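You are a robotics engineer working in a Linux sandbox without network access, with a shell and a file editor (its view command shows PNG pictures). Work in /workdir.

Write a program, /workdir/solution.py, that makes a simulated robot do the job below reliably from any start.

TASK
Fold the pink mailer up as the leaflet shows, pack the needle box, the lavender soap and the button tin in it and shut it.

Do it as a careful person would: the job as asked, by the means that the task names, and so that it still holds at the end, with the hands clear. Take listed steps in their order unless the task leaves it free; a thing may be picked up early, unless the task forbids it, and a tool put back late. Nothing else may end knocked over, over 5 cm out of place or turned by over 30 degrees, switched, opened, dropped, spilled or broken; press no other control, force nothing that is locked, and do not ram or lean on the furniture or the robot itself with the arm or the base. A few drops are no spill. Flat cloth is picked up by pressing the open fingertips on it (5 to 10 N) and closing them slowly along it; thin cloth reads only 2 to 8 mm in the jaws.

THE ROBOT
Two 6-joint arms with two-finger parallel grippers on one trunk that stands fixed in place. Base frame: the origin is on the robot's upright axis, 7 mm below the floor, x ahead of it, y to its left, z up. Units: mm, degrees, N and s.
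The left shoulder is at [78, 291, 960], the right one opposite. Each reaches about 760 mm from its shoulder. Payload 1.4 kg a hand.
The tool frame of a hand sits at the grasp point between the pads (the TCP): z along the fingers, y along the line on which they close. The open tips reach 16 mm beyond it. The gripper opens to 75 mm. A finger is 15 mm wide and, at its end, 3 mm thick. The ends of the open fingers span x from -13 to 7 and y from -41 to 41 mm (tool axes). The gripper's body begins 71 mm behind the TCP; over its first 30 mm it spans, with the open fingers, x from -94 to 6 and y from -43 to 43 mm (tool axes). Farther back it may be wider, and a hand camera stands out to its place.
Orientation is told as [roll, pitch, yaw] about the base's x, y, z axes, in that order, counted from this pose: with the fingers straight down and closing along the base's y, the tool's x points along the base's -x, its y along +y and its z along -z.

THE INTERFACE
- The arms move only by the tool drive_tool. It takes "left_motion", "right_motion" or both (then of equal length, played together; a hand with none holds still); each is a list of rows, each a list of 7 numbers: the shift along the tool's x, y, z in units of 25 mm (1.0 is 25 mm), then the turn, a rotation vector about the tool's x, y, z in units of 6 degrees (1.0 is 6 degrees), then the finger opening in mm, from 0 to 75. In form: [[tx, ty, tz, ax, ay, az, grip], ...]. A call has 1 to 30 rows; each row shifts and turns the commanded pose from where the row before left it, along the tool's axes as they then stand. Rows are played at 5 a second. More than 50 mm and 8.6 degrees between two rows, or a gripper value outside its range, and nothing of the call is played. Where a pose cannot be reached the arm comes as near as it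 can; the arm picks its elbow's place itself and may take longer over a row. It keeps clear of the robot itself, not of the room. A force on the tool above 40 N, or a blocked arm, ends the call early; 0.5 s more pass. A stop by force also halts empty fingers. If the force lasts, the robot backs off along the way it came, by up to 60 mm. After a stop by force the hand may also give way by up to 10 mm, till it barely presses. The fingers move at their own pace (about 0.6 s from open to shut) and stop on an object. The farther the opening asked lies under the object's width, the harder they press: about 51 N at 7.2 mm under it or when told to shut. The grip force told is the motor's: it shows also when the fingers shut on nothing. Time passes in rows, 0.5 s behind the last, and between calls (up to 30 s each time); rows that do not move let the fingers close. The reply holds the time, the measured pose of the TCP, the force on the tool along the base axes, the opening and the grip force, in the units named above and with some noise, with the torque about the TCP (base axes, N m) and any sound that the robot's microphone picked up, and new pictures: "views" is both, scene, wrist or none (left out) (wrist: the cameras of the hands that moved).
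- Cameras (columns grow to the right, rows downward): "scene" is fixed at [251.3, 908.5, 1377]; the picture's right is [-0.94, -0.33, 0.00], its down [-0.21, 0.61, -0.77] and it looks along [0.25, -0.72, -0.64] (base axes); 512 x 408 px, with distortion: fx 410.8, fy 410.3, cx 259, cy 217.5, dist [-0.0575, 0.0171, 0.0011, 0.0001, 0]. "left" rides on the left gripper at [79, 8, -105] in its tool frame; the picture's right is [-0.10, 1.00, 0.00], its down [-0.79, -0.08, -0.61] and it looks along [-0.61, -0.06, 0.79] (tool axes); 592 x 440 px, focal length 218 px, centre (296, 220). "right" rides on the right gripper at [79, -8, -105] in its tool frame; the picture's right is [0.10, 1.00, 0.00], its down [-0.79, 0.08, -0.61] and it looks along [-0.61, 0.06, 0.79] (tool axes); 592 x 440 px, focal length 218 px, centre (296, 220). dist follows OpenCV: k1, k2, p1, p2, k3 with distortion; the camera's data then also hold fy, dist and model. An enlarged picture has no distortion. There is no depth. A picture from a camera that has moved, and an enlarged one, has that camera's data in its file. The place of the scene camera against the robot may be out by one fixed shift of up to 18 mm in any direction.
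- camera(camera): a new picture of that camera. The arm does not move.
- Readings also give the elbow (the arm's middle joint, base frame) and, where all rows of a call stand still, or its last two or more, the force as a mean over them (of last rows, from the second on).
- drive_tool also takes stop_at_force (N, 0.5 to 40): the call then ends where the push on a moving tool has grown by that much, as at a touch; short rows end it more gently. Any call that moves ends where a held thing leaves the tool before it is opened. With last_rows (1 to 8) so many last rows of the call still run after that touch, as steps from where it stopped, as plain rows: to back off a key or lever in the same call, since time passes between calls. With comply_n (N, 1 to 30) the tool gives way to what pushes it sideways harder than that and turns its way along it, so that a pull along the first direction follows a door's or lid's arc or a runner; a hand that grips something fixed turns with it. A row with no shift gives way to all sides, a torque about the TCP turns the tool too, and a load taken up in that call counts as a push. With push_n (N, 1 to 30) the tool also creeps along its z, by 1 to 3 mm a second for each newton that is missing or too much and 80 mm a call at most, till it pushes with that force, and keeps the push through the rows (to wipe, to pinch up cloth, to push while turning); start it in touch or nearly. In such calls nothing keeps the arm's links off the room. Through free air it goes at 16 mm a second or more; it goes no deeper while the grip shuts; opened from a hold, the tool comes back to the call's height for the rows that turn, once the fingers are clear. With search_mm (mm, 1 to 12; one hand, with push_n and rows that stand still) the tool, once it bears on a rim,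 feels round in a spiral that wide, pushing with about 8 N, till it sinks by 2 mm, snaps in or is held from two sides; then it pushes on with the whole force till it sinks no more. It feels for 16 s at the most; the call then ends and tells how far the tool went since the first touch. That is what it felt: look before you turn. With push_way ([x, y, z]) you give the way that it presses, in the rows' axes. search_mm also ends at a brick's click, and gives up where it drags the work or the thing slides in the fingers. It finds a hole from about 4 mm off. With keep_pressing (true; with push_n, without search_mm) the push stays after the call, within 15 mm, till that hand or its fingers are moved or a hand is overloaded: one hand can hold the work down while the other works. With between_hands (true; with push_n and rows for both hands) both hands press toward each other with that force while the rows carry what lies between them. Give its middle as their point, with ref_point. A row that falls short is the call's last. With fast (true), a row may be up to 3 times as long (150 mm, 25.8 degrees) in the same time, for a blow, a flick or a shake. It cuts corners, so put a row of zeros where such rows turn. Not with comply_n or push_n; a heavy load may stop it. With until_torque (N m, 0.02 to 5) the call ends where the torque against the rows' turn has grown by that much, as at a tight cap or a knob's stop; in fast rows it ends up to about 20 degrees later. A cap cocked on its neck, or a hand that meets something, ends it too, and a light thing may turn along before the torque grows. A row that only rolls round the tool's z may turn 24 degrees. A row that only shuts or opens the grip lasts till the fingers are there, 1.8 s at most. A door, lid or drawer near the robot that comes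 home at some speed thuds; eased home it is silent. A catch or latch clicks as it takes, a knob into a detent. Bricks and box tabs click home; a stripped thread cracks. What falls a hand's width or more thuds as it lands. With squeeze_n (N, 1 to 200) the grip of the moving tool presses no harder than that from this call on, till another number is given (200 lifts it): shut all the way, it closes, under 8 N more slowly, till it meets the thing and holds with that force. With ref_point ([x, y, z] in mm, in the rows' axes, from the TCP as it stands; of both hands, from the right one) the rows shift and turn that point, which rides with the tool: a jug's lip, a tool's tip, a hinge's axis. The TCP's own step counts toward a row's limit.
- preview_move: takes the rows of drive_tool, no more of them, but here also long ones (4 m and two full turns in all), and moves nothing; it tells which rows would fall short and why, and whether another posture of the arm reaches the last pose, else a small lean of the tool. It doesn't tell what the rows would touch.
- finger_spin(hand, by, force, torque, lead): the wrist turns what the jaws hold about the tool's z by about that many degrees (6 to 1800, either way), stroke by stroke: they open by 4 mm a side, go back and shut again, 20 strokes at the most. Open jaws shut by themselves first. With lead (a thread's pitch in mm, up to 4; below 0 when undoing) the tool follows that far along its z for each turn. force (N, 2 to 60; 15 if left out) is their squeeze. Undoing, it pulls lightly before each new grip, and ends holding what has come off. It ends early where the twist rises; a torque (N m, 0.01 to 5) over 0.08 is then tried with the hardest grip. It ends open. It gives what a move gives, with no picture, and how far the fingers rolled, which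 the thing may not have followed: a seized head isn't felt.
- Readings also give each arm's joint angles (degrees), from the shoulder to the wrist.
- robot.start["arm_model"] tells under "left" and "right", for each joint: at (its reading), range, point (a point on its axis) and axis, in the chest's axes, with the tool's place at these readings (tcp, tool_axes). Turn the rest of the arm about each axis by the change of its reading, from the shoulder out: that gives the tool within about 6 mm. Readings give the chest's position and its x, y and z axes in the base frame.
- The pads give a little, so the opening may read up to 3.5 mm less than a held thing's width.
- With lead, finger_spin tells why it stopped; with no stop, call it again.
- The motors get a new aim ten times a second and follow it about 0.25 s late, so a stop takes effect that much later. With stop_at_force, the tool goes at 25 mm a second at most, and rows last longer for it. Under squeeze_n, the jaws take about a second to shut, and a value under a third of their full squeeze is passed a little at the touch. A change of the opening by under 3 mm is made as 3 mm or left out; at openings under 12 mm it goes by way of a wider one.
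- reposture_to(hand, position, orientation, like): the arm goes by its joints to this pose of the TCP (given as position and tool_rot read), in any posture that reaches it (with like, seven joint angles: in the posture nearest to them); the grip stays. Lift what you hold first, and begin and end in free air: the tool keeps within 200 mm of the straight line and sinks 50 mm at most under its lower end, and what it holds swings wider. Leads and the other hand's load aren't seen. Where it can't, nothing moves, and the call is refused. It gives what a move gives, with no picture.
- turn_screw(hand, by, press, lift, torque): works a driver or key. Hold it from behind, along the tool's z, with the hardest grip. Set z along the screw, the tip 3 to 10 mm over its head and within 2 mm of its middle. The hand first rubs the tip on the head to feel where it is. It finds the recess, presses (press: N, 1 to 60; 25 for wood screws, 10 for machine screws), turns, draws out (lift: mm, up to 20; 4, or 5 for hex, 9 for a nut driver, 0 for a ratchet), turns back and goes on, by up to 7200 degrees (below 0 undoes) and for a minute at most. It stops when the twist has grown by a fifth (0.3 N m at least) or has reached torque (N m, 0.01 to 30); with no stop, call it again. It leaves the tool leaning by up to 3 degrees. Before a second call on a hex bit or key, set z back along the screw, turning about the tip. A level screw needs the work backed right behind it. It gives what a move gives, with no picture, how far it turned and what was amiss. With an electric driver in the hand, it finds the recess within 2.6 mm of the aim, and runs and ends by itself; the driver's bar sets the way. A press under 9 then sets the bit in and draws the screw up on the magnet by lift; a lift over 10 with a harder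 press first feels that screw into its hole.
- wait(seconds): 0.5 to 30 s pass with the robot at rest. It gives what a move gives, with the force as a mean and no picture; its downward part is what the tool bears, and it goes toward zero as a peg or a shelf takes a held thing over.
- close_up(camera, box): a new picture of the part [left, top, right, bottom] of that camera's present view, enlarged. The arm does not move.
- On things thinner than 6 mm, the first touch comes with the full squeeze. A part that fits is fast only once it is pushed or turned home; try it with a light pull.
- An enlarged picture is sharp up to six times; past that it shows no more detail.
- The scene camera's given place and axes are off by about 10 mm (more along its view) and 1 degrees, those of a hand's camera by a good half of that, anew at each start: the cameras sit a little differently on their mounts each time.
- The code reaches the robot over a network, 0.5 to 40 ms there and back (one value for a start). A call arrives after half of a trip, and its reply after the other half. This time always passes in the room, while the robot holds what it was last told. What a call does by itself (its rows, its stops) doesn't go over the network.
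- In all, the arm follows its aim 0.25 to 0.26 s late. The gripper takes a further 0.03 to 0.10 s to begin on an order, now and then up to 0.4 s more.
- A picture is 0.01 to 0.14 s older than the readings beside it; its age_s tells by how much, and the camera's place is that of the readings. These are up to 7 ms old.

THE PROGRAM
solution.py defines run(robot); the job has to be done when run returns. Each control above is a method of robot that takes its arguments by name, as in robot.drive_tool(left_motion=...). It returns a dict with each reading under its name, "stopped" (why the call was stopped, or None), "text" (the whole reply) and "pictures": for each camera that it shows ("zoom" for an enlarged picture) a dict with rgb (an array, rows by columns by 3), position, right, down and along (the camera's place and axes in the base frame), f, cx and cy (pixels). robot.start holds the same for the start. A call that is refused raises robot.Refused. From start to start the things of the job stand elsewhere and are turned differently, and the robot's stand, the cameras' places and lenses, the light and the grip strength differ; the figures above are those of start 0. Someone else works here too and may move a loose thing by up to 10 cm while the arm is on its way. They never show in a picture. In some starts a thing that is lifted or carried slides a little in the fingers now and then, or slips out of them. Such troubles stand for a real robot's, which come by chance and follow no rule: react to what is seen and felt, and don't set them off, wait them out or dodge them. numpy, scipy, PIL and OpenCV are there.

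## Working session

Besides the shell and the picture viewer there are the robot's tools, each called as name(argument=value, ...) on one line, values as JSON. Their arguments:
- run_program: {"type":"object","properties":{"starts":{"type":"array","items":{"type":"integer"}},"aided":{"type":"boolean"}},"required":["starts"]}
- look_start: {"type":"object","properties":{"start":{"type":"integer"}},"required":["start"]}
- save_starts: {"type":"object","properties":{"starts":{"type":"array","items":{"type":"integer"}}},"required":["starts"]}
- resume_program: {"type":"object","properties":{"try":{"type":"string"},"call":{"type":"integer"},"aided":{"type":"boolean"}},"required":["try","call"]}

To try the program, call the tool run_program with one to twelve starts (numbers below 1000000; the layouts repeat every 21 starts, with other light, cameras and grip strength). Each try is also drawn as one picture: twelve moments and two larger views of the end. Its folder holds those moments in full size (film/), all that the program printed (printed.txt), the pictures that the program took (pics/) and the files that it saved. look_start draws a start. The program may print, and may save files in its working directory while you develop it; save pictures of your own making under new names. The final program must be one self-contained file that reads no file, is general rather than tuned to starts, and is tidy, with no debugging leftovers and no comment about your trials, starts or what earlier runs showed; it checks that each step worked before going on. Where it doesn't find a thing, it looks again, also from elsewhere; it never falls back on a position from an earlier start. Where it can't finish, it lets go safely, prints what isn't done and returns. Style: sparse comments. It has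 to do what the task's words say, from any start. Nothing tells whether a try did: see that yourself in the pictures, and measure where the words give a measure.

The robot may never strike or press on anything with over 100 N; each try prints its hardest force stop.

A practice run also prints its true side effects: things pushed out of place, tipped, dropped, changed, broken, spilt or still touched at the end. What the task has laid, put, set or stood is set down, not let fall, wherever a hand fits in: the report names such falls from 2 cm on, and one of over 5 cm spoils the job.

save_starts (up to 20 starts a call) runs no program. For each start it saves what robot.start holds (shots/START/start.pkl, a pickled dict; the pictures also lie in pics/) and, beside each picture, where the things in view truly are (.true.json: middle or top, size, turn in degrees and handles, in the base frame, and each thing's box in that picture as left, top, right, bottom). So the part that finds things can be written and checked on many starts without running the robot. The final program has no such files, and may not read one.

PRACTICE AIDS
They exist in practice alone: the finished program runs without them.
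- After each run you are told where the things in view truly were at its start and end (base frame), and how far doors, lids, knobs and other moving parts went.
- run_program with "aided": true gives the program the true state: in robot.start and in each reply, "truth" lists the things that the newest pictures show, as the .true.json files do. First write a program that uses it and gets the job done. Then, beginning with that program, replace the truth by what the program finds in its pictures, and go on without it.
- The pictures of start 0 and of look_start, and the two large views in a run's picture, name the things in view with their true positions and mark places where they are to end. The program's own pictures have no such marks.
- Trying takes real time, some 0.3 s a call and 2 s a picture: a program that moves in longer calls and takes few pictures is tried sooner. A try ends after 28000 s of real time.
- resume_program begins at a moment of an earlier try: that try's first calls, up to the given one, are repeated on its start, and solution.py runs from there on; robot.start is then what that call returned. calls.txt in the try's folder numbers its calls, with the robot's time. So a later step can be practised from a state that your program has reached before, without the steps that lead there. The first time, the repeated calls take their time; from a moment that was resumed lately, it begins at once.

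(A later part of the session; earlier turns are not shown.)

```bash
cd /workdir && ls && wc -l src/* exp/* && cat src/10_base.py src/20_arm.py
```

```text
__pycache__
build.sh
exp
mont.py
pics
runs
shots
solution.py
src
start0
topv.py
v
   137 src/10_base.py
   155 src/20_arm.py
   167 src/30_model.py
   241 src/40_vision.py
   193 src/45_plan.py
    57 src/50_survey.py
   104 src/55_strokes.py
   105 src/60_work.py
   113 src/70_job.py
    15 exp/an23.py
    17 exp/an27.py
    41 exp/an8.py
    18 exp/an9.py
    46 exp/ctl0.py
    93 exp/dbg.py
    28 exp/dry.py
    20 exp/e1.py
    24 exp/e10.py
    36 exp/e11.py
    18 exp/e12.py
    15 exp/e13.py
    31 exp/e14.py
    22 exp/e15.py
    23 exp/e16.py
    19 exp/e17.py
    16 exp/e18.py
    22 exp/e19.py
    21 exp/e2.py
    13 exp/e20.py
    11 exp/e21.py
    18 exp/e22.py
    17 exp/e23.py
     3 exp/e24.py
     8 exp/e25.py
    11 exp/e26.py
     8 exp/e27.py
     7 exp/e28.py
    20 exp/e3.py
    17 exp/e4.py
    12 exp/e5.py
    17 exp/e6.py
    23 exp/e7.py
    28 exp/e8.py
    30 exp/e9.py
    27 exp/feas.py
    31 exp/fit0.py
    32 exp/kin0.py
    14 exp/lay.py
    70 exp/lib0.py
    11 exp/off.py
  2225 total
"""Fold the pink mailer, pack the three things in it and shut it.

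Lengths are in mm, angles in degrees, forces in N. The mailer's own axes are u (along its
length), v (from the front wall to the lid) and w (up), counted from the middle of its floor.
"""
import itertools

import cv2
import numpy as np
from scipy import ndimage
from scipy.spatial import distance
from scipy.spatial.transform import Rotation


class Trouble(Exception):
    """A step did not work."""


def vec(*values):
    return np.array(values, float)


X, Y, Z = np.eye(3)
DOWN = np.diag([-1.0, 1.0, -1.0])


def cos(angle):
    return np.cos(np.radians(angle))


def sin(angle):
    return np.sin(np.radians(angle))


def unit(v):
    return v / max(np.linalg.norm(v), 1e-9)


def heading(angle):
    return vec(cos(angle), sin(angle), 0)


def bearing(v):
    return np.degrees(np.arctan2(v[1], v[0]))


def wrap(angle):
    return (angle + 180) % 360 - 180


def turn(vector):
    """The matrix of a rotation vector."""
    return cv2.Rodrigues(np.radians(np.asarray(vector, float)))[0]


def turn_of(matrix):
    return Rotation.from_matrix(matrix).as_rotvec(degrees=True)


def spin(axis, angles):
    """The matrices of turns about one axis."""
    x, y, z = axis
    twist, angles = np.array([[0, -z, y], [z, 0, -x], [-y, x, 0]]), np.radians(angles)[..., None, None]
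    return np.eye(3) + np.sin(angles) * twist + (1 - np.cos(angles)) * (twist @ twist)


def angle_to(ways, way):
    return np.degrees(np.arccos(np.clip(ways @ unit(way), -1, 1)))


def attitude(fingers, camera_side):
    """Tool axes with the fingers along one way and the camera toward another."""
    z = unit(fingers)
    x = unit(camera_side - z * (camera_side @ z))
    return np.stack([x, np.cross(z, x), z], 1)


# ---------------------------------------------------------------- kinematics

SHOULDER = {'left': vec(60, 300, 960), 'right': vec(60, -300, 960)}
UPPER_ARM, FOREARM, WRIST = 264.0, np.hypot(60, 245), 74.0
TIP = vec(-2, 0, 16)
WRIST_TO_TIP = vec(44, 0, 166.5) + TIP
JOINT_LOW = vec(-148, -88, 2, -88, -88, -118)
JOINT_HIGH = vec(148, 118, 175, 88, 88, 118)
LINK_WEIGHTS = vec(0, 31, 9, 4, 4.1, 0)


def chain(side, q):
    """The fingertips' place, the tool's axes and each joint's (point, axis), for one posture or many."""
    q = np.moveaxis(q, -1, 0)
    axes = spin(Z, q[0])
    point = SHOULDER[side] + 20 * axes[..., 0]
    joints = [(SHOULDER[side], Z)]
    for angle, link in zip(q[1:4], (UPPER_ARM * Z, vec(-60, 0, 245), WRIST * Z)):
        joints.append((point, axes[..., 1]))
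        axes = axes @ spin(Y, angle)
        point = point + axes @ link
    joints.append((point, -axes[..., 0]))
    axes = axes @ spin(-X, q[4]) @ spin(Z, q[5])
    joints.append((point, axes[..., 2]))
    return point + axes @ WRIST_TO_TIP, axes, joints


def solve(side, tip, axes):
    """Joint angles for one pose or many, and the degrees left to the nearest limit (below 0: out of reach)."""
    x, y, z = np.moveaxis(tip - axes @ WRIST_TO_TIP - SHOULDER[side], -1, 0)
    swing = np.arctan2(y, x)
    axes = spin(-Z, np.degrees(swing)) @ axes
    pitch = np.arctan2(axes[..., 0, 2], axes[..., 2, 2]) % (2 * np.pi)
    r, h = np.hypot(x, y) - 20 - WRIST * np.sin(pitch), z - WRIST * np.cos(pitch)
    stretch = (r * r + h * h - UPPER_ARM ** 2 - FOREARM ** 2) / (2 * UPPER_ARM * FOREARM)
    bend = np.arccos(np.clip(stretch, -1, 1))
    lift = np.arctan2(r, h) - np.arctan2(FOREARM * np.sin(bend), UPPER_ARM + FOREARM * np.cos(bend))
    elbow = bend + np.arctan2(60, 245)
    axes = spin(-Y, np.degrees(pitch)) @ axes
    sway, roll = np.arctan2(axes[..., 1, 2], axes[..., 2, 2]), np.arctan2(-axes[..., 0, 1], axes[..., 0, 0])
    q = np.degrees(np.stack([swing, lift, elbow, pitch - lift - elbow, sway, roll], -1))
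    slack = np.degrees(bend) - 12 - 100 * np.maximum(stretch - 1, 0)
    return q, np.minimum(np.minimum(q - JOINT_LOW, JOINT_HIGH - q).min(-1), slack)


def torques(side, q, push, finger=0):
    """The joints' torques (N m) that press with a fingertip, which lies some way along the tool's y."""
    tip, axes, joints = chain(side, q)
    tip = tip + finger * axes[..., 1]
    return np.stack([(np.cross(tip - point, push) * axis).sum(-1) for point, axis in joints], -1) / 1000


def own_weight(side, q):
    """The joints' torques (N m) that bear the arm."""
    _, axes, joints = chain(side, q)
    points, ways = np.array(joints).transpose(1, 0, 2)
    links = np.array([0 * Z, *np.diff(points[1:5], axis=0), 100 * axes[:, 2], 0 * Z]) * LINK_WEIGHTS[:, None]
    return (np.cross(np.cumsum(links[::-1], 0)[::-1], Z) * ways).sum(1) / 1000


# ---------------------------------------------------------------- arms

STIFFNESS = vec(80, 80, 80, 10, 10, 10)
TYPICAL_LAG, GEAR_LOSS = vec(0.37, 0.65, 0.6, 0.52, 0.7, 0.6), 0.16
TIP_MARKS = np.array([[3.0, -38.7, 14.5], [3.0, 38.7, 14.5]])


class Arm:
    """One arm. Its poses are true poses of the fingertips: joint offsets and friction are made up for."""

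    def __init__(self, side, reply):
        self.side = side
        self.offsets = np.zeros(6)
        self.mount = np.zeros(6)
        self.lag, self.sag = TYPICAL_LAG.copy(), np.zeros(6)
        self.read(reply)
        self.grip, self.finger = self.width, 0
        self.restart()

    def read(self, reply):
        axes = Rotation.from_euler('xyz', reply[self.side + '_tool_rot'], degrees=True).as_matrix() @ DOWN
        self.reading = np.array(reply[self.side + '_position'], float) + axes @ TIP, axes
        self.q = solve(self.side, *self.reading)[0]
        self.felt = np.array(reply[self.side + '_contact_force'], float)
        self.width = float(reply[self.side + '_width'])

    def restart(self):
        self.command = self.reading
        self.aim = self.pose
        self.push, self.way, self.trim = np.zeros(3), np.zeros(6), np.zeros(6)

    @property
    def pose(self):
        return chain(self.side, self.q + self.offsets)[:2]

    @property
    def tip(self):
        return self.pose[0]

    def pressing(self, way):
        """How hard the fingertips press one way, from how far they stand off their aim."""
        levers = torques(self.side, self.q, way)
        return self.push @ way + (self.aim[0] - self.tip) @ way / max(1000 * levers @ (levers / STIFFNESS), 4)

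    def joints_for(self, tip, axes):
        q, slack = solve(self.side, tip, axes)
        q = q - self.offsets
        return q, np.minimum(slack + 2, np.minimum(q - JOINT_LOW, JOINT_HIGH - q).min(-1))

    def slack(self, tip, axes):
        return self.joints_for(tip, axes)[1]

    def plan(self, path):
        """One state for each row along waypoints that may name at, axes, push, grip, step and rows."""
        (tip, axes), push, grip, way, trim = self.aim, self.push, self.grip, self.way, self.trim
        last, command, finger, states = self.joints_for(tip, axes)[0], self.command, self.finger, []
        for point in path:
            shift, swing = point.get('at', tip) - tip, turn_of(axes.T @ point.get('axes', axes))
            more, grip, finger = point.get('push', push) - push, point.get('grip', grip), point.get('finger', finger)
            count = int(np.ceil(max(point.get('rows', 1), np.linalg.norm(shift) / point.get('step', 25),
                                    np.linalg.norm(swing) / 7.5)))
            for _ in range(count):
                tip, axes, push = tip + shift / count, axes @ turn(swing / count), push + more / count
                q, slack = self.joints_for(tip, axes)
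                way = np.clip(way + (q - last) / 0.12, -1, 1)
                trim, last = trim * np.exp(-abs(q - last) / 2), q
                loads = torques(self.side, q, push, finger), own_weight(self.side, q)
                press, weight = np.degrees(loads / STIFFNESS)
                target = q + (self.lag + GEAR_LOSS * abs(press + weight)) * way + self.sag + trim + press
                if slack < 0:
                    raise Trouble(f'the {self.side} hand does not reach {tip.round()}')
                target = np.clip(target, np.maximum(JOINT_LOW + 0.7, [-180, -180, 20, -180, -180, -180]),
                                 JOINT_HIGH - 0.7)
                for row, command in rows_between(command, chain(self.side, target)[:2]):
                    states.append(dict(row=row + [float(grip)], command=command, aim=(tip, axes),
                                       push=push, grip=grip, finger=finger, way=way, trim=trim))
        return states

    def adopt(self, state):
        for name in ('command', 'aim', 'push', 'grip', 'finger', 'way', 'trim'):
            setattr(self, name, state[name])

    def nudge(self):
        """Lean on the joints that stuck short of the aim."""
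        error = self.joints_for(*self.aim)[0] - self.q
        off = abs(error) > vec(0.08, 0.08, 0.1, 0.15, 0.2, 0.5)
        leaning = np.sign(error) * self.way > 0.9
        self.trim = np.where(off, np.where(leaning, np.clip(self.trim + 0.7 * error, -1, 1), 0), self.trim)
        self.way = np.where(off, np.sign(error), self.way)


def rows_between(start, end):
    tcp, axes = start[0] - start[1] @ TIP, start[1]
    shift, swing = end[0] - end[1] @ TIP - tcp, turn_of(axes.T @ end[1])
    count = int(max(np.linalg.norm(shift) / 49, np.linalg.norm(swing) / 8.4)) + 1
    for _ in range(count):
        row = [*(axes.T @ shift / count / 25).tolist(), *(swing / count / 6).tolist()]
        tcp, axes = tcp + shift / count, axes @ turn(swing / count)
        yield row, (tcp + axes @ TIP, axes)


class Rig:
    """The robot: both arms and the cameras."""

    def __init__(self, robot):
        self.robot = robot
        self.left, self.right = self.arms = Arm('left', robot.start), Arm('right', robot.start)
        self.scene_mount = np.zeros(6)
        self.reply = robot.start

    def other(self, arm):
        return self.right if arm is self.left else self.left

    def take(self, reply):
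        self.reply = reply
        for arm in self.arms:
            arm.read(reply)

    def move(self, arm, *path, **options):
        self.move_together({arm: path}, **options)

    def move_together(self, paths, **options):
        plans = {arm: arm.plan(path) for arm, path in paths.items()}
        length = max(len(plan) for plan in plans.values())
        for plan in plans.values():
            plan += [dict(plan[-1], row=[0.0] * 6 + plan[-1]['row'][6:])] * (length - len(plan))
        for first in range(0, length, 30):
            motion = {arm.side + '_motion': [state['row'] for state in plan[first:first + 30]]
                      for arm, plan in plans.items()}
            self.take(self.robot.drive_tool(**motion, **options))
            for arm, plan in plans.items():
                arm.adopt(plan[first:first + 30][-1])
            hitch = self.reply['stopped'] or ''.join(self.reply[key] for key in self.reply if 'out of reach' in key)
            if hitch:
                for arm in plans:
                    arm.restart()
                raise Trouble(hitch)

    def settle(self, arm, within=1.2, tries=3):
        for _ in range(tries):
            if np.linalg.norm(arm.tip - arm.aim[0]) < within:
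                return
            arm.nudge()
            self.move(arm, {})

    def view(self, arm=None, box=None):
        """A new picture from a hand's camera, or else from the scene camera."""
        name = arm.side if arm else 'scene'
        if box is None:
            picture = self.robot.camera(camera=name)['pictures'][name]
        else:
            picture = self.robot.close_up(camera=name, box=[int(edge) for edge in box])['pictures']['zoom']
        return View(picture, self, arm)
```

```bash
cd /workdir && cat src/30_model.py src/45_plan.py src/55_strokes.py
```

```text
# ---------------------------------------------------------------- the mailer's shape

CARD = 2.8
HALF_LENGTH, HALF_DEPTH, HEIGHT = 98.4, 56.5, 73.0


def both_halves(half):
    return half + [(-u, v) for u, v in reversed(half)]


def cut_blank():
    """The panels of the flat blank, parents first: name -> (parent, point on the crease, its axis, outline)."""
    ear = [(95, 60), (144.5, 60), (148.4, 64), (148.4, 111.7), (123.3, 125.8), (95, 127.5)]
    wing = [(87, 132.7), (98.8, 134.3), (109, 138), (118, 143.2), (130.5, 153.3), (142, 165.4),
            (152.3, 179.5), (152.3, 210.7), (87, 234)]
    panels = {
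        'floor': (None, (0, 0), X, both_halves([(98.4, -56.5), (98.4, 56.5)])),
        'front': ('floor', (0, -56.5), -X, both_halves([(4, -119), (9.7, -124), (11.3, -129.3),
                                                        (95, -129.3), (95, -56.5)])),
        'back': ('floor', (0, 56.5), X, both_halves([(95, 56.5), (95, 129.8)])),
        'lid': ('back', (0, 129.8), X, both_halves([(87, 129.8), (87, 239.4)])),
        'tuck': ('lid', (0, 239.4), X, both_halves([(83.3, 239.4), (83.3, 285), (82, 293), (76.5, 301.3),
                                                    (69.5, 305.9), (61, 307.5)])),
    }
    for s in (-1, 1):
        for name, parent, crease, outline in (
                ('front ear', 'front', 95, [(u, -v) for u, v in reversed(ear)]),
                ('back ear', 'back', 95, ear),
                ('wing', 'lid', 87, wing),
                ('outer', 'floor', 98.4, [(98.4, -58), (171.4, -58), (171.4, 58), (98.4, 58)]),
                ('top', ('outer', s), 171.4, [(171.4, -54), (178.2, -54), (178.2, 54), (171.4, 54)]),
                ('inner', ('top', s), 178.2, [(178.2, -53.7), (251, -50.8), (251, -41), (254.3, -39),
                                              (254.3, -21), (251, -19), (251, 19), (254.3, 21),
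                                              (254.3, 39), (251, 41), (251, 50.8), (178.2, 53.7)])):
            panels[name, s] = (parent, (s * crease, 0), -s * Y, [(s * u, v) for u, v in outline[::s]])
    return {name: (parent, vec(*pivot, 0), axis, np.array(outline, float))
            for name, (parent, pivot, axis, outline) in panels.items()}


PANELS = cut_blank()
NAMES = list(PANELS)
CREASES = NAMES[1:]


def edge_samples(spacing=5.0):
    """Points along the panels' outlines: panel number, place and outward way in the flat blank."""
    samples = []
    for number, (_, _, _, outline) in enumerate(PANELS.values()):
        for a, b in zip(outline, np.roll(outline, -1, 0)):
            count = int(np.linalg.norm(b - a) / spacing)
            along = unit(b - a)
            samples += [(number, *(a + (b - a) * (i + 0.5) / count), 0, along[1], -along[0], 0)
                        for i in range(count)]
    samples = np.array(samples)
    return samples[:, 0].astype(int), samples[:, 1:4], samples[:, 4:]


def panel_chart():
    """The flat blank at 2 px/mm, each panel drawn with its number."""
    chart = np.full((1400, 1400), 255, np.uint8)
    for number, (_, _, _, outline) in enumerate(PANELS.values()):
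        cv2.fillPoly(chart, [np.round(outline * 2 + 700).astype(np.int32)], number)
    return chart


EDGE_PANEL, EDGE_POINT, EDGE_OUTWARD = edge_samples()
CHART = panel_chart()
CHART_GAPS = np.array([ndimage.distance_transform_edt(CHART[::2, ::2] != number) for number in range(len(NAMES))],
                      np.float32)


class Mailer:
    """Where the mailer is and how far each crease is folded."""

    def __init__(self, state):
        self.state = np.array(state, float)  # x, y, z, yaw, roll about the front crease, the creases

    @property
    def centre(self):
        return self.state[:3].copy()

    @property
    def table(self):
        return self.state[2] - CARD / 2

    @property
    def yaw(self):
        return self.state[3]

    @property
    def pose(self):
        return self.state[[0, 1, 3]]

    @property
    def axes(self):
        return turn(Z * self.yaw)

    def __getitem__(self, crease):
        return self.state[5 + CREASES.index(crease)]

    def __setitem__(self, crease, angle):
        self.state[5 + CREASES.index(crease)] = angle

    def folded(self, angles):
        copy = Mailer(self.state)
        for crease, angle in angles.items():
            copy[crease] = angle
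        return copy

    def moved(self, x, y, yaw):
        return Mailer([x, y, self.state[2], yaw, *self.state[4:]])

    def rolled(self, angle):
        """The mailer with its front wall flat on the table and all the rest raised about that crease."""
        copy = self.folded({'front': angle})
        copy.state[4] = angle
        return copy

    def at(self, u, v, w):
        return self.centre + self.axes @ vec(u, v, w)

    def way(self, u, v, w=0):
        return self.axes @ vec(u, v, w)

    def local(self, point):
        return (point - self.centre) @ self.axes

    def placements(self):
        """For each panel, the turn and the shift that take it from the flat blank to its place."""
        turns = [self.axes @ turn(X * self.state[4])]
        shifts = [self.at(0, -HALF_DEPTH, 0) + HALF_DEPTH * turns[0][:, 1]]
        for name, angle in zip(CREASES, self.state[5:]):
            parent, pivot, axis, _ = PANELS[name]
            i, fold = NAMES.index(parent), turn(axis * angle)
            turns.append(turns[i] @ fold)
            shifts.append(shifts[i] + turns[i] @ (pivot - fold @ pivot))
        return np.array(turns), np.array(shifts)

    def on(self, panel, u, v, w=0):
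        """Where a point of the flat blank is now, and its panel's axes."""
        turns, shifts = self.placements()
        i = NAMES.index(panel)
        return shifts[i] + turns[i] @ vec(u, v, w), turns[i]

    def cast(self, eye, rays):
        """How far along each ray each panel is met (inf where it is missed)."""
        reach = np.full((len(NAMES), len(rays)), np.inf)
        for number, (axes, shift) in enumerate(zip(*self.placements())):
            start, way = (eye - shift) @ axes, rays @ axes
            far = -start[2] / np.where(abs(way[:, 2]) < 1e-9, 1e-9, way[:, 2])
            spot = np.clip((start[:2] + way[:, :2] * far[:, None]) * 2 + 700.5, 0, 1399).astype(int)
            met = (far > 0) & (CHART[spot[:, 1], spot[:, 0]] == number)
            reach[number, met] = far[met]
        return reach

    def distance(self, points, skip=()):
        """How far points are from the card."""
        least = np.full(points.shape[:-1], 75, np.float32)
        for name, gaps, axes, shift in zip(NAMES, CHART_GAPS, *self.placements()):
            if name not in skip:
                height = abs(points @ axes[:, 2] - shift @ axes[:, 2])
                near = height < least
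                u, v = np.clip((points[near] - shift) @ axes[:, :2] + 350.5, 0, 699).astype(int).T
                least[near] = np.minimum(least[near], np.hypot(gaps[v, u], height[near]))
        return least - CARD / 2


# ---------------------------------------------------------------- keeping clear

def hand_balls():
    """Balls that fill the shut hand: place from the fingertips, radius, finger (-1, 0, 1) and room wanted."""
    balls = []
    for finger in (-1, 1):
        for back, radius, across in ((3, 1.5, [0]), (6, 1.7, [-1]), (9, 2, [-2]), (13, 2.4, [-11, -4, 3]),
                                     (18, 2.8, [-18, -7, 3]), (25, 3.5, [-26, -12, 2]), (34, 5, [-34, -17, 1]),
                                     (45, 7, [-42, -22, -1]), (58, 10, [-58, -32, -4]), (73, 12, [-79, -42, -5])):
            balls += [(x, finger * radius, -back, radius, finger, min(back * 0.2 - 0.5, 10)) for x in across]
    balls += [(x, y, -92, 14, 0, 10) for x in (-80, -55, -30, -5) for y in (-29, 0, 29)]
    balls += [(-42, 0, -back, 32, 0, 12) for back in (125, 155)]
    balls += [(x, 0, -128, 10, 0, 10) for x in (10, 30, 50)] + [(84, 0, -131, 23, 0, 10)]
    return np.array(balls, float)


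def all_attitudes():
    leans = [turn(heading(around) * tilt) for tilt in range(0, 101, 10)
             for around in np.linspace(0, 360, max(4 * round(6.4 * sin(tilt) + 0.45), 1), endpoint=False)]
    return (np.array(leans)[:, None] @ DOWN @ spin(Z, np.arange(0, 360, 15))).reshape(-1, 3, 3)


def pinching(normal, play=(0,)):
    """Attitudes that close along a way, give or take some degrees of twist."""
    first = np.roll(attitude(normal, Z + 0.001 * X), -1, 1)
    both = np.array([first, first @ spin(Z, 180)])
    return (both[:, None, None] @ spin(Y, np.arange(0, 360, 5))[:, None] @ spin(Z, vec(*play))).reshape(-1, 3, 3)


HAND = hand_balls()
BALL_RADIUS = np.r_[HAND[:, 3], 34, 40, 54, 52, 50, 48, 47, 47, 42, 42, 42, 50]
BALL_ROOM = np.r_[HAND[:, 5], [14] * 12]
BULKY, COARSE = BALL_RADIUS > 6, (BALL_RADIUS > 11) | (BALL_RADIUS < 1.6)
ATTITUDES = all_attitudes()
PLATE = vec(60, 0, 873), vec(125, 425, 22)


def balls(side, q, grip):
    tip, axes, joints = chain(side, q)
    hand = tip[..., None, :] + (HAND[:, :3] + np.outer(HAND[:, 4], Y) * grip / 2) @ np.swapaxes(axes, -1, -2)
    (shoulder, _), (elbow, across), (cuff, _), (wrist, motor) = joints[1:5]
    crook = elbow + 0.06 * (cuff - elbow) + 0.22 * np.cross(cuff - elbow, across)
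    links = [wrist, wrist + 64 * motor, *np.linspace(crook, cuff, 6), *np.linspace(shoulder, elbow, 5)[1:]]
    return np.concatenate([hand, np.stack(links, -2)], -2)


def leaning(side, q, push):
    """The posture to command for a push: the robot keeps that one, too, clear of itself."""
    return q + np.degrees(torques(side, q, push) / STIFFNESS) * (1 + GEAR_LOSS)


def sweep(arm, path):
    """The arm's balls along a path, as it goes and as it is commanded."""
    postures = []
    for point in (point for point in path if 'alone' not in point):
        for q in point['q'], leaning(arm.side, point['q'], point.get('push', 0 * Z)):
            if not postures or span(np.array(postures), q).min() > 4:
                postures.append(q)
    return list(balls(arm.side, np.array(postures), 20))


def box_distance(points, middle, half, axes=np.eye(3)):
    return np.linalg.norm(np.maximum(abs((points - middle) @ axes) - half, 0), axis=-1)


def jostling(points, others):
    """By how many mm an arm's balls are too near to the robot's plate or to the other arm's."""
    points, radius = points[..., COARSE, :], BALL_RADIUS[COARSE]
    gaps = box_distance(points, *PLATE) + 6
    for other in others:
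        apart = distance.cdist(other[COARSE], points.reshape(-1, 3)) - radius[:, None]
        gaps = np.minimum(gaps, apart.min(0).reshape(gaps.shape))
    return (20 + radius - gaps).max(-1) * 1.5


class Planner:
    """Finds postures and paths that keep the hands clear of the mailer, the table's things and each other."""

    def __init__(self, rig, table):
        self.rig, self.table = rig, table
        self.boxes = []
        self.chance = np.random.default_rng(0)

    def body(self, arm):
        return [balls(arm.side, solve(arm.side, *pose)[0], arm.grip) for pose in (arm.aim, arm.command)]

    def crowding(self, arm, q, grip, shapes, others, touch=(), least=0):
        """By how many mm each posture lacks the room it wants."""
        points = balls(arm.side, q, grip)
        gaps = points[..., 2] - self.table + 2
        for shape in shapes:
            gaps = np.minimum(gaps, shape.distance(points, touch))
            if touch:
                gaps[..., BULKY] = np.minimum(gaps[..., BULKY], shape.distance(points[..., BULKY, :]) + 8)
        for box in self.boxes:
            gaps = np.minimum(gaps, box_distance(points, *box))
        return np.maximum((np.maximum(BALL_ROOM, least) + BALL_RADIUS - gaps).max(-1), jostling(points, others))

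    def hindrance(self, arm, q, grip, point, others):
        """The cost of some postures at a stroke's point, from the room they lack and from how far they yield."""
        lack = self.crowding(arm, q + arm.offsets, grip, [point['shape'], *point.get('later', ())], others,
                             point.get('touch', ()))
        cost = np.zeros(len(q))
        fair = lack < 14
        if 'push' in point and fair.any():
            command = leaning(arm.side, q[fair], point['push'])
            lack[fair] = np.maximum(lack[fair], jostling(balls(arm.side, command, grip), others))
            over = np.maximum(np.maximum(JOINT_LOW - command, command - JOINT_HIGH) + 2, 0).sum(1)
            cost[fair] = (span(command, q[fair]) / 8) ** 2 + over ** 2
        return cost + np.maximum(lack, 0) ** 2 / 2

    def stroke(self, arm, points, others=(), limit=90):
        """Choose the hand's attitude at each point of a stroke; returns its cost and its waypoints.

        A point names at (a place, or a function of the attitudes) and the mailer's shape by then. It may
        name the attitudes allowed (options), a cost of them (wish) and the panels that the fingers may touch.
        """
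        layers, grip = [], 0
        for point in points:
            grip = point.get('grip', grip)
            axes = point.get('options', point['shape'].axes @ ATTITUDES)
            cost = point.get('wish', lambda _: 0)(axes) + np.zeros(len(axes))
            axes, cost = axes[cost < 25], cost[cost < 25]
            at = point['at'](axes) if callable(point['at']) else np.tile(point['at'], (len(axes), 1))
            q, slack = arm.joints_for(at, axes)
            cost += 3 / np.maximum(slack - 2, 0.1) + (q[:, 4] / 75) ** 8
            at, axes, q, cost = (values[slack > 3.5] for values in (at, axes, q, cost))
            before = np.zeros(len(q), int)
            if layers:
                _, last_axes, last_q, last_cost, _ = layers[-1]
                last_axes = point.get('turned', np.eye(3)) @ last_axes
                change = 12 * point.get('steady', 1) * (3 - axes.reshape(-1, 9) @ last_axes.reshape(-1, 9).T)
                change += last_cost + 99 * (abs(q[:, 5:] - last_q[:, 5]) > 70)
                before, cost = change.argmin(1), cost + change.min(1)
            order, enough = np.argsort(cost), limit
            for first in range(0, len(order), 100):
                batch = order[first:first + 100]
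                if cost[batch[0]] < enough:
                    cost[batch] += self.hindrance(arm, q[batch], grip, point, () if 'alone' in point else others)
                    enough = min(enough, cost[batch].min() + (0.01 if point is points[-1] else 20))
            if not (cost < enough).any():
                return np.inf, None
            layers.append([values[cost < enough] for values in (at, axes, q + arm.offsets, cost, before)])
        path, index = [], layers[-1][3].argmin()
        for point, (at, axes, q, _, before) in zip(points[::-1], layers[::-1]):
            path.insert(0, dict(point, at=at[index], axes=axes[index], q=q[index]))
            index = before[index]
        return layers[-1][3].min(), path

    def route(self, arm, goal, mailer, grip=None):
        """Waypoints through free air from the arm's aim to a posture."""
        ends, others = np.array([solve(arm.side, *arm.aim)[0], goal]), self.body(self.rig.other(arm))
        grip = arm.grip if grip is None else grip
        tight = self.crowding(arm, ends, grip, [mailer], others, least=10)

        def free(a, b):
            q = np.linspace(a, b, int(span(a, b).max() / 1.6) + 2)
            allowed = np.maximum((tight + 1 - span(q[..., None, :], ends) / 2).max(-1), -3)
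            return (self.crowding(arm, q, grip, [mailer], others, least=10) <= allowed).all(0)

        stops, trail = [ends[0]], self.connect(ends, free)
        while trail:
            reached = max(i for i, stop in enumerate(trail) if i == 0 or free(stops[-1], stop))
            stops, trail = stops + [trail[reached]], trail[reached + 1:]
        postures = np.vstack([np.linspace(a, b, int(span(a, b) / 6.5) + 2)[1:] for a, b in zip(stops, stops[1:])])
        tips, tools, _ = chain(arm.side, postures)
        return [dict(at=at, axes=axes, step=np.clip(at[2] - self.table, 6, 45), push=0 * Z, grip=grip)
                for at, axes in zip(tips, tools)]

    def connect(self, ends, free):
        """Grow a tree of free moves from each end till they meet; returns the postures after the first."""
        trees = [[[end]] for end in ends]
        for _ in range(60):
            tips = [np.array([branch[-1] for branch in tree]) for tree in trees]
            gaps = span(tips[0][:, None], tips[1]) * self.chance.uniform(0.4, 1, (len(tips[0]), len(tips[1])))
            near, far = np.unravel_index(np.argsort(gaps, axis=None)[:6], gaps.shape)
            for i in np.nonzero(free(tips[0][near], tips[1][far]))[0]:
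                return trees[0][near[i]][1:] + trees[1][far[i]][::-1]
            for tree, nodes in zip(trees, tips):
                lures = ends.mean(0) + [0, -15, 0, 0, 0, 0] + self.chance.normal(0, [25, 20, 25, 35, 35, 45], (25, 6))
                lures = np.clip(lures, np.maximum(JOINT_LOW + 6, [-180, -180, 35, -180, -180, -180]), JOINT_HIGH - 6)
                parents = span(lures[:, None], nodes).argmin(1)
                share = self.chance.uniform(4, 22, 25) / span(lures, nodes[parents])
                grown = nodes[parents] + (lures - nodes[parents]) * np.minimum(share, 1)[:, None]
                tree += [tree[parents[i]] + [grown[i]] for i in np.nonzero(free(nodes[parents], grown))[0][:10]]
        raise Trouble('a hand finds no free way')


def span(a, b):
    """The length of a move between two postures, in weighted degrees."""
    return np.linalg.norm((a - b) * [1.3, 1.2, 1.1, 0.9, 0.9, 0.9], axis=-1)


# ---------------------------------------------------------------- strokes

def thickness(tools, ways, length=13):
    """How far the end of the shut fingers stands out one way, for each attitude."""
    end = HAND[HAND[:, 2] >= -length]
    return (np.einsum('...ij,...i->...j', tools, ways) @ end[:, :3].T + end[:, 3]).max(-1, keepdims=True)


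def beyond(values, limit, scale):
    return (np.maximum(values - limit, 0) / scale) ** 2


def rim(shape, edge):
    """A point on a panel's edge, the way out of the panel there and the way in which the panel folds."""
    panel, point, outward = edge
    place, axes = shape.on(panel, *point)
    return place, axes @ unit(vec(*outward, 0)), axes[:, 2]


def behind(shape, edge, force=0, gap=0, reach=13, **more):
    """A stroke's point with the fingertips behind a panel, bearing on its edge or just inside of it."""
    place, outward, normal = rim(shape, edge)

    def slope(tools):
        return np.maximum(np.degrees(np.arctan2(-tools[..., 2] @ normal, -tools[..., 2] @ outward)), 0)

    def at(tools):
        angle = slope(tools)[..., None]
        face, back = cos(angle) * normal - sin(angle) * outward, cos(angle) * outward + sin(angle) * normal
        tip = place - back * reach - face * (thickness(tools, face, reach) + CARD / 2 + gap)
        sunk = np.maximum(shape.table + 1 + thickness(tools, -Z) - tip[..., 2:], 0)
        return tip + back * sunk / np.maximum(back[..., 2:], 0.3)

    point = dict(at=at, wish=lambda tools: beyond(slope(tools), 45, 10), shape=shape, step=10)
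    if not gap:
        point.update(push=force * normal, touch=[edge[0], PANELS[edge[0]][0]])
    return dict(point, **more)


def shoving(shapes, edge, force, **more):
    """A stroke that pushes a panel on through some shapes."""
    return [behind(shapes[0], edge, gap=12, **more)] + [
        behind(shape, edge, force * min(i, 1), **more) for i, shape in enumerate(shapes)]


def poking(shapes, panel, spot, force):
    """A stroke that pushes a panel on through some shapes with the very fingertips."""
    def point(shape, gap, push):
        place, axes = shape.on(panel, *spot)
        way = axes[:, 2] * np.sign(force)
        return dict(at=lambda tools: place - way * (thickness(tools, way) + CARD / 2 + gap), shape=shape,
                    push=push * way, step=10)

    return [point(shapes[0], 14, 0)] + [point(shape, 1, abs(force) * min(i, 1)) for i, shape in enumerate(shapes)]


def prying(shapes, edge, force):
    """A stroke that presses the fingers' flat side against the edge of a flat panel and so lifts it."""
    level = rim(shapes[0], edge)[1]
    options = np.array([attitude(-Z, np.cross(Z, level * side)) @ spin(Y, lean)
                        for side in (-1, 1) for lean in range(-30, 31, 5)])

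    def point(shape, out, up, **more):
        place, outward, _ = rim(shape, edge)
        return dict(at=lambda tools: place + 3 * level + out * outward + (up + 7 * abs(tools[..., 2:, 0])) * Z,
                    shape=shape, options=options, wish=lambda tools: (tools[..., 2, 0] / 0.25) ** 2,
                    steady=100, step=12, **more)

    lifting = [point(shape, 0, -1, push=-force * rim(shape, edge)[1], touch=[edge[0]]) for shape in shapes[1:]]
    return [point(shapes[0], 14, 22), point(shapes[0], 8, -CARD / 2), *lifting, point(shapes[-1], 15, 0, push=0 * Z)]


def straddling(shape, side, outside, gap, inside):
    """A stroke's point with one fingertip on a side's inner wall and one by its outer wall, some way from the top."""
    near = shape.on(('outer', side), side * (171.4 - outside), -8, -CARD / 2 - gap)[0]
    far, axes = shape.on(('inner', side), side * (178.2 + inside), -8, -CARD / 2)
    return dict(at=(near + far) / 2, grip=min(np.linalg.norm(far - near), 75), options=pinching(far - near),
                touch=[(name, side) for name in ('outer', 'top', 'inner', 'front ear', 'back ear')],
                wish=lambda tools: ((tools[..., 2] @ shape.way(0, 1) - 0.25) / 0.2) ** 2,
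                shape=shape, push=2.5 * axes[:, 2], step=8, rows=2)


def leading(shapes, edge):
    """A stroke that pinches a panel some way inside its edge and leads it through some shapes."""
    def point(shape, back=0, **more):
        place, outward, normal = rim(shape, edge)
        return dict(at=lambda tools: place - back * tools[..., 2], shape=shape, options=pinching(normal), steady=900,
                    touch=[edge[0]], step=15, wish=lambda tools: (angle_to(tools[..., 2], -outward) / 25) ** 2,
                    **more)

    frames = [shape.on(edge[0], 0, 0)[1] for shape in shapes]
    led = [point(shape, turned=frame @ last.T) for shape, frame, last in zip(shapes[1:], frames[1:], frames)]
    return [point(shapes[0], 45, grip=40), point(shapes[0]), point(shapes[0], grip=0, rows=7), *led,
            point(shapes[-1], grip=40, rows=4), point(shapes[-1], 45)]


def pins(shape, spots, force=14, **more):
    """Holds that press the shut fingertips on some spots of the flat card."""
    def upright(tools):
        return (angle_to(tools[..., 2], -Z) / 22) ** 2 + (tools[..., 2, 1] / 0.3) ** 2

    return [dict(at=shape.at(*spot, CARD / 2), push=-force * Z, shape=shape, wish=upright, **more) for spot in spots]
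```

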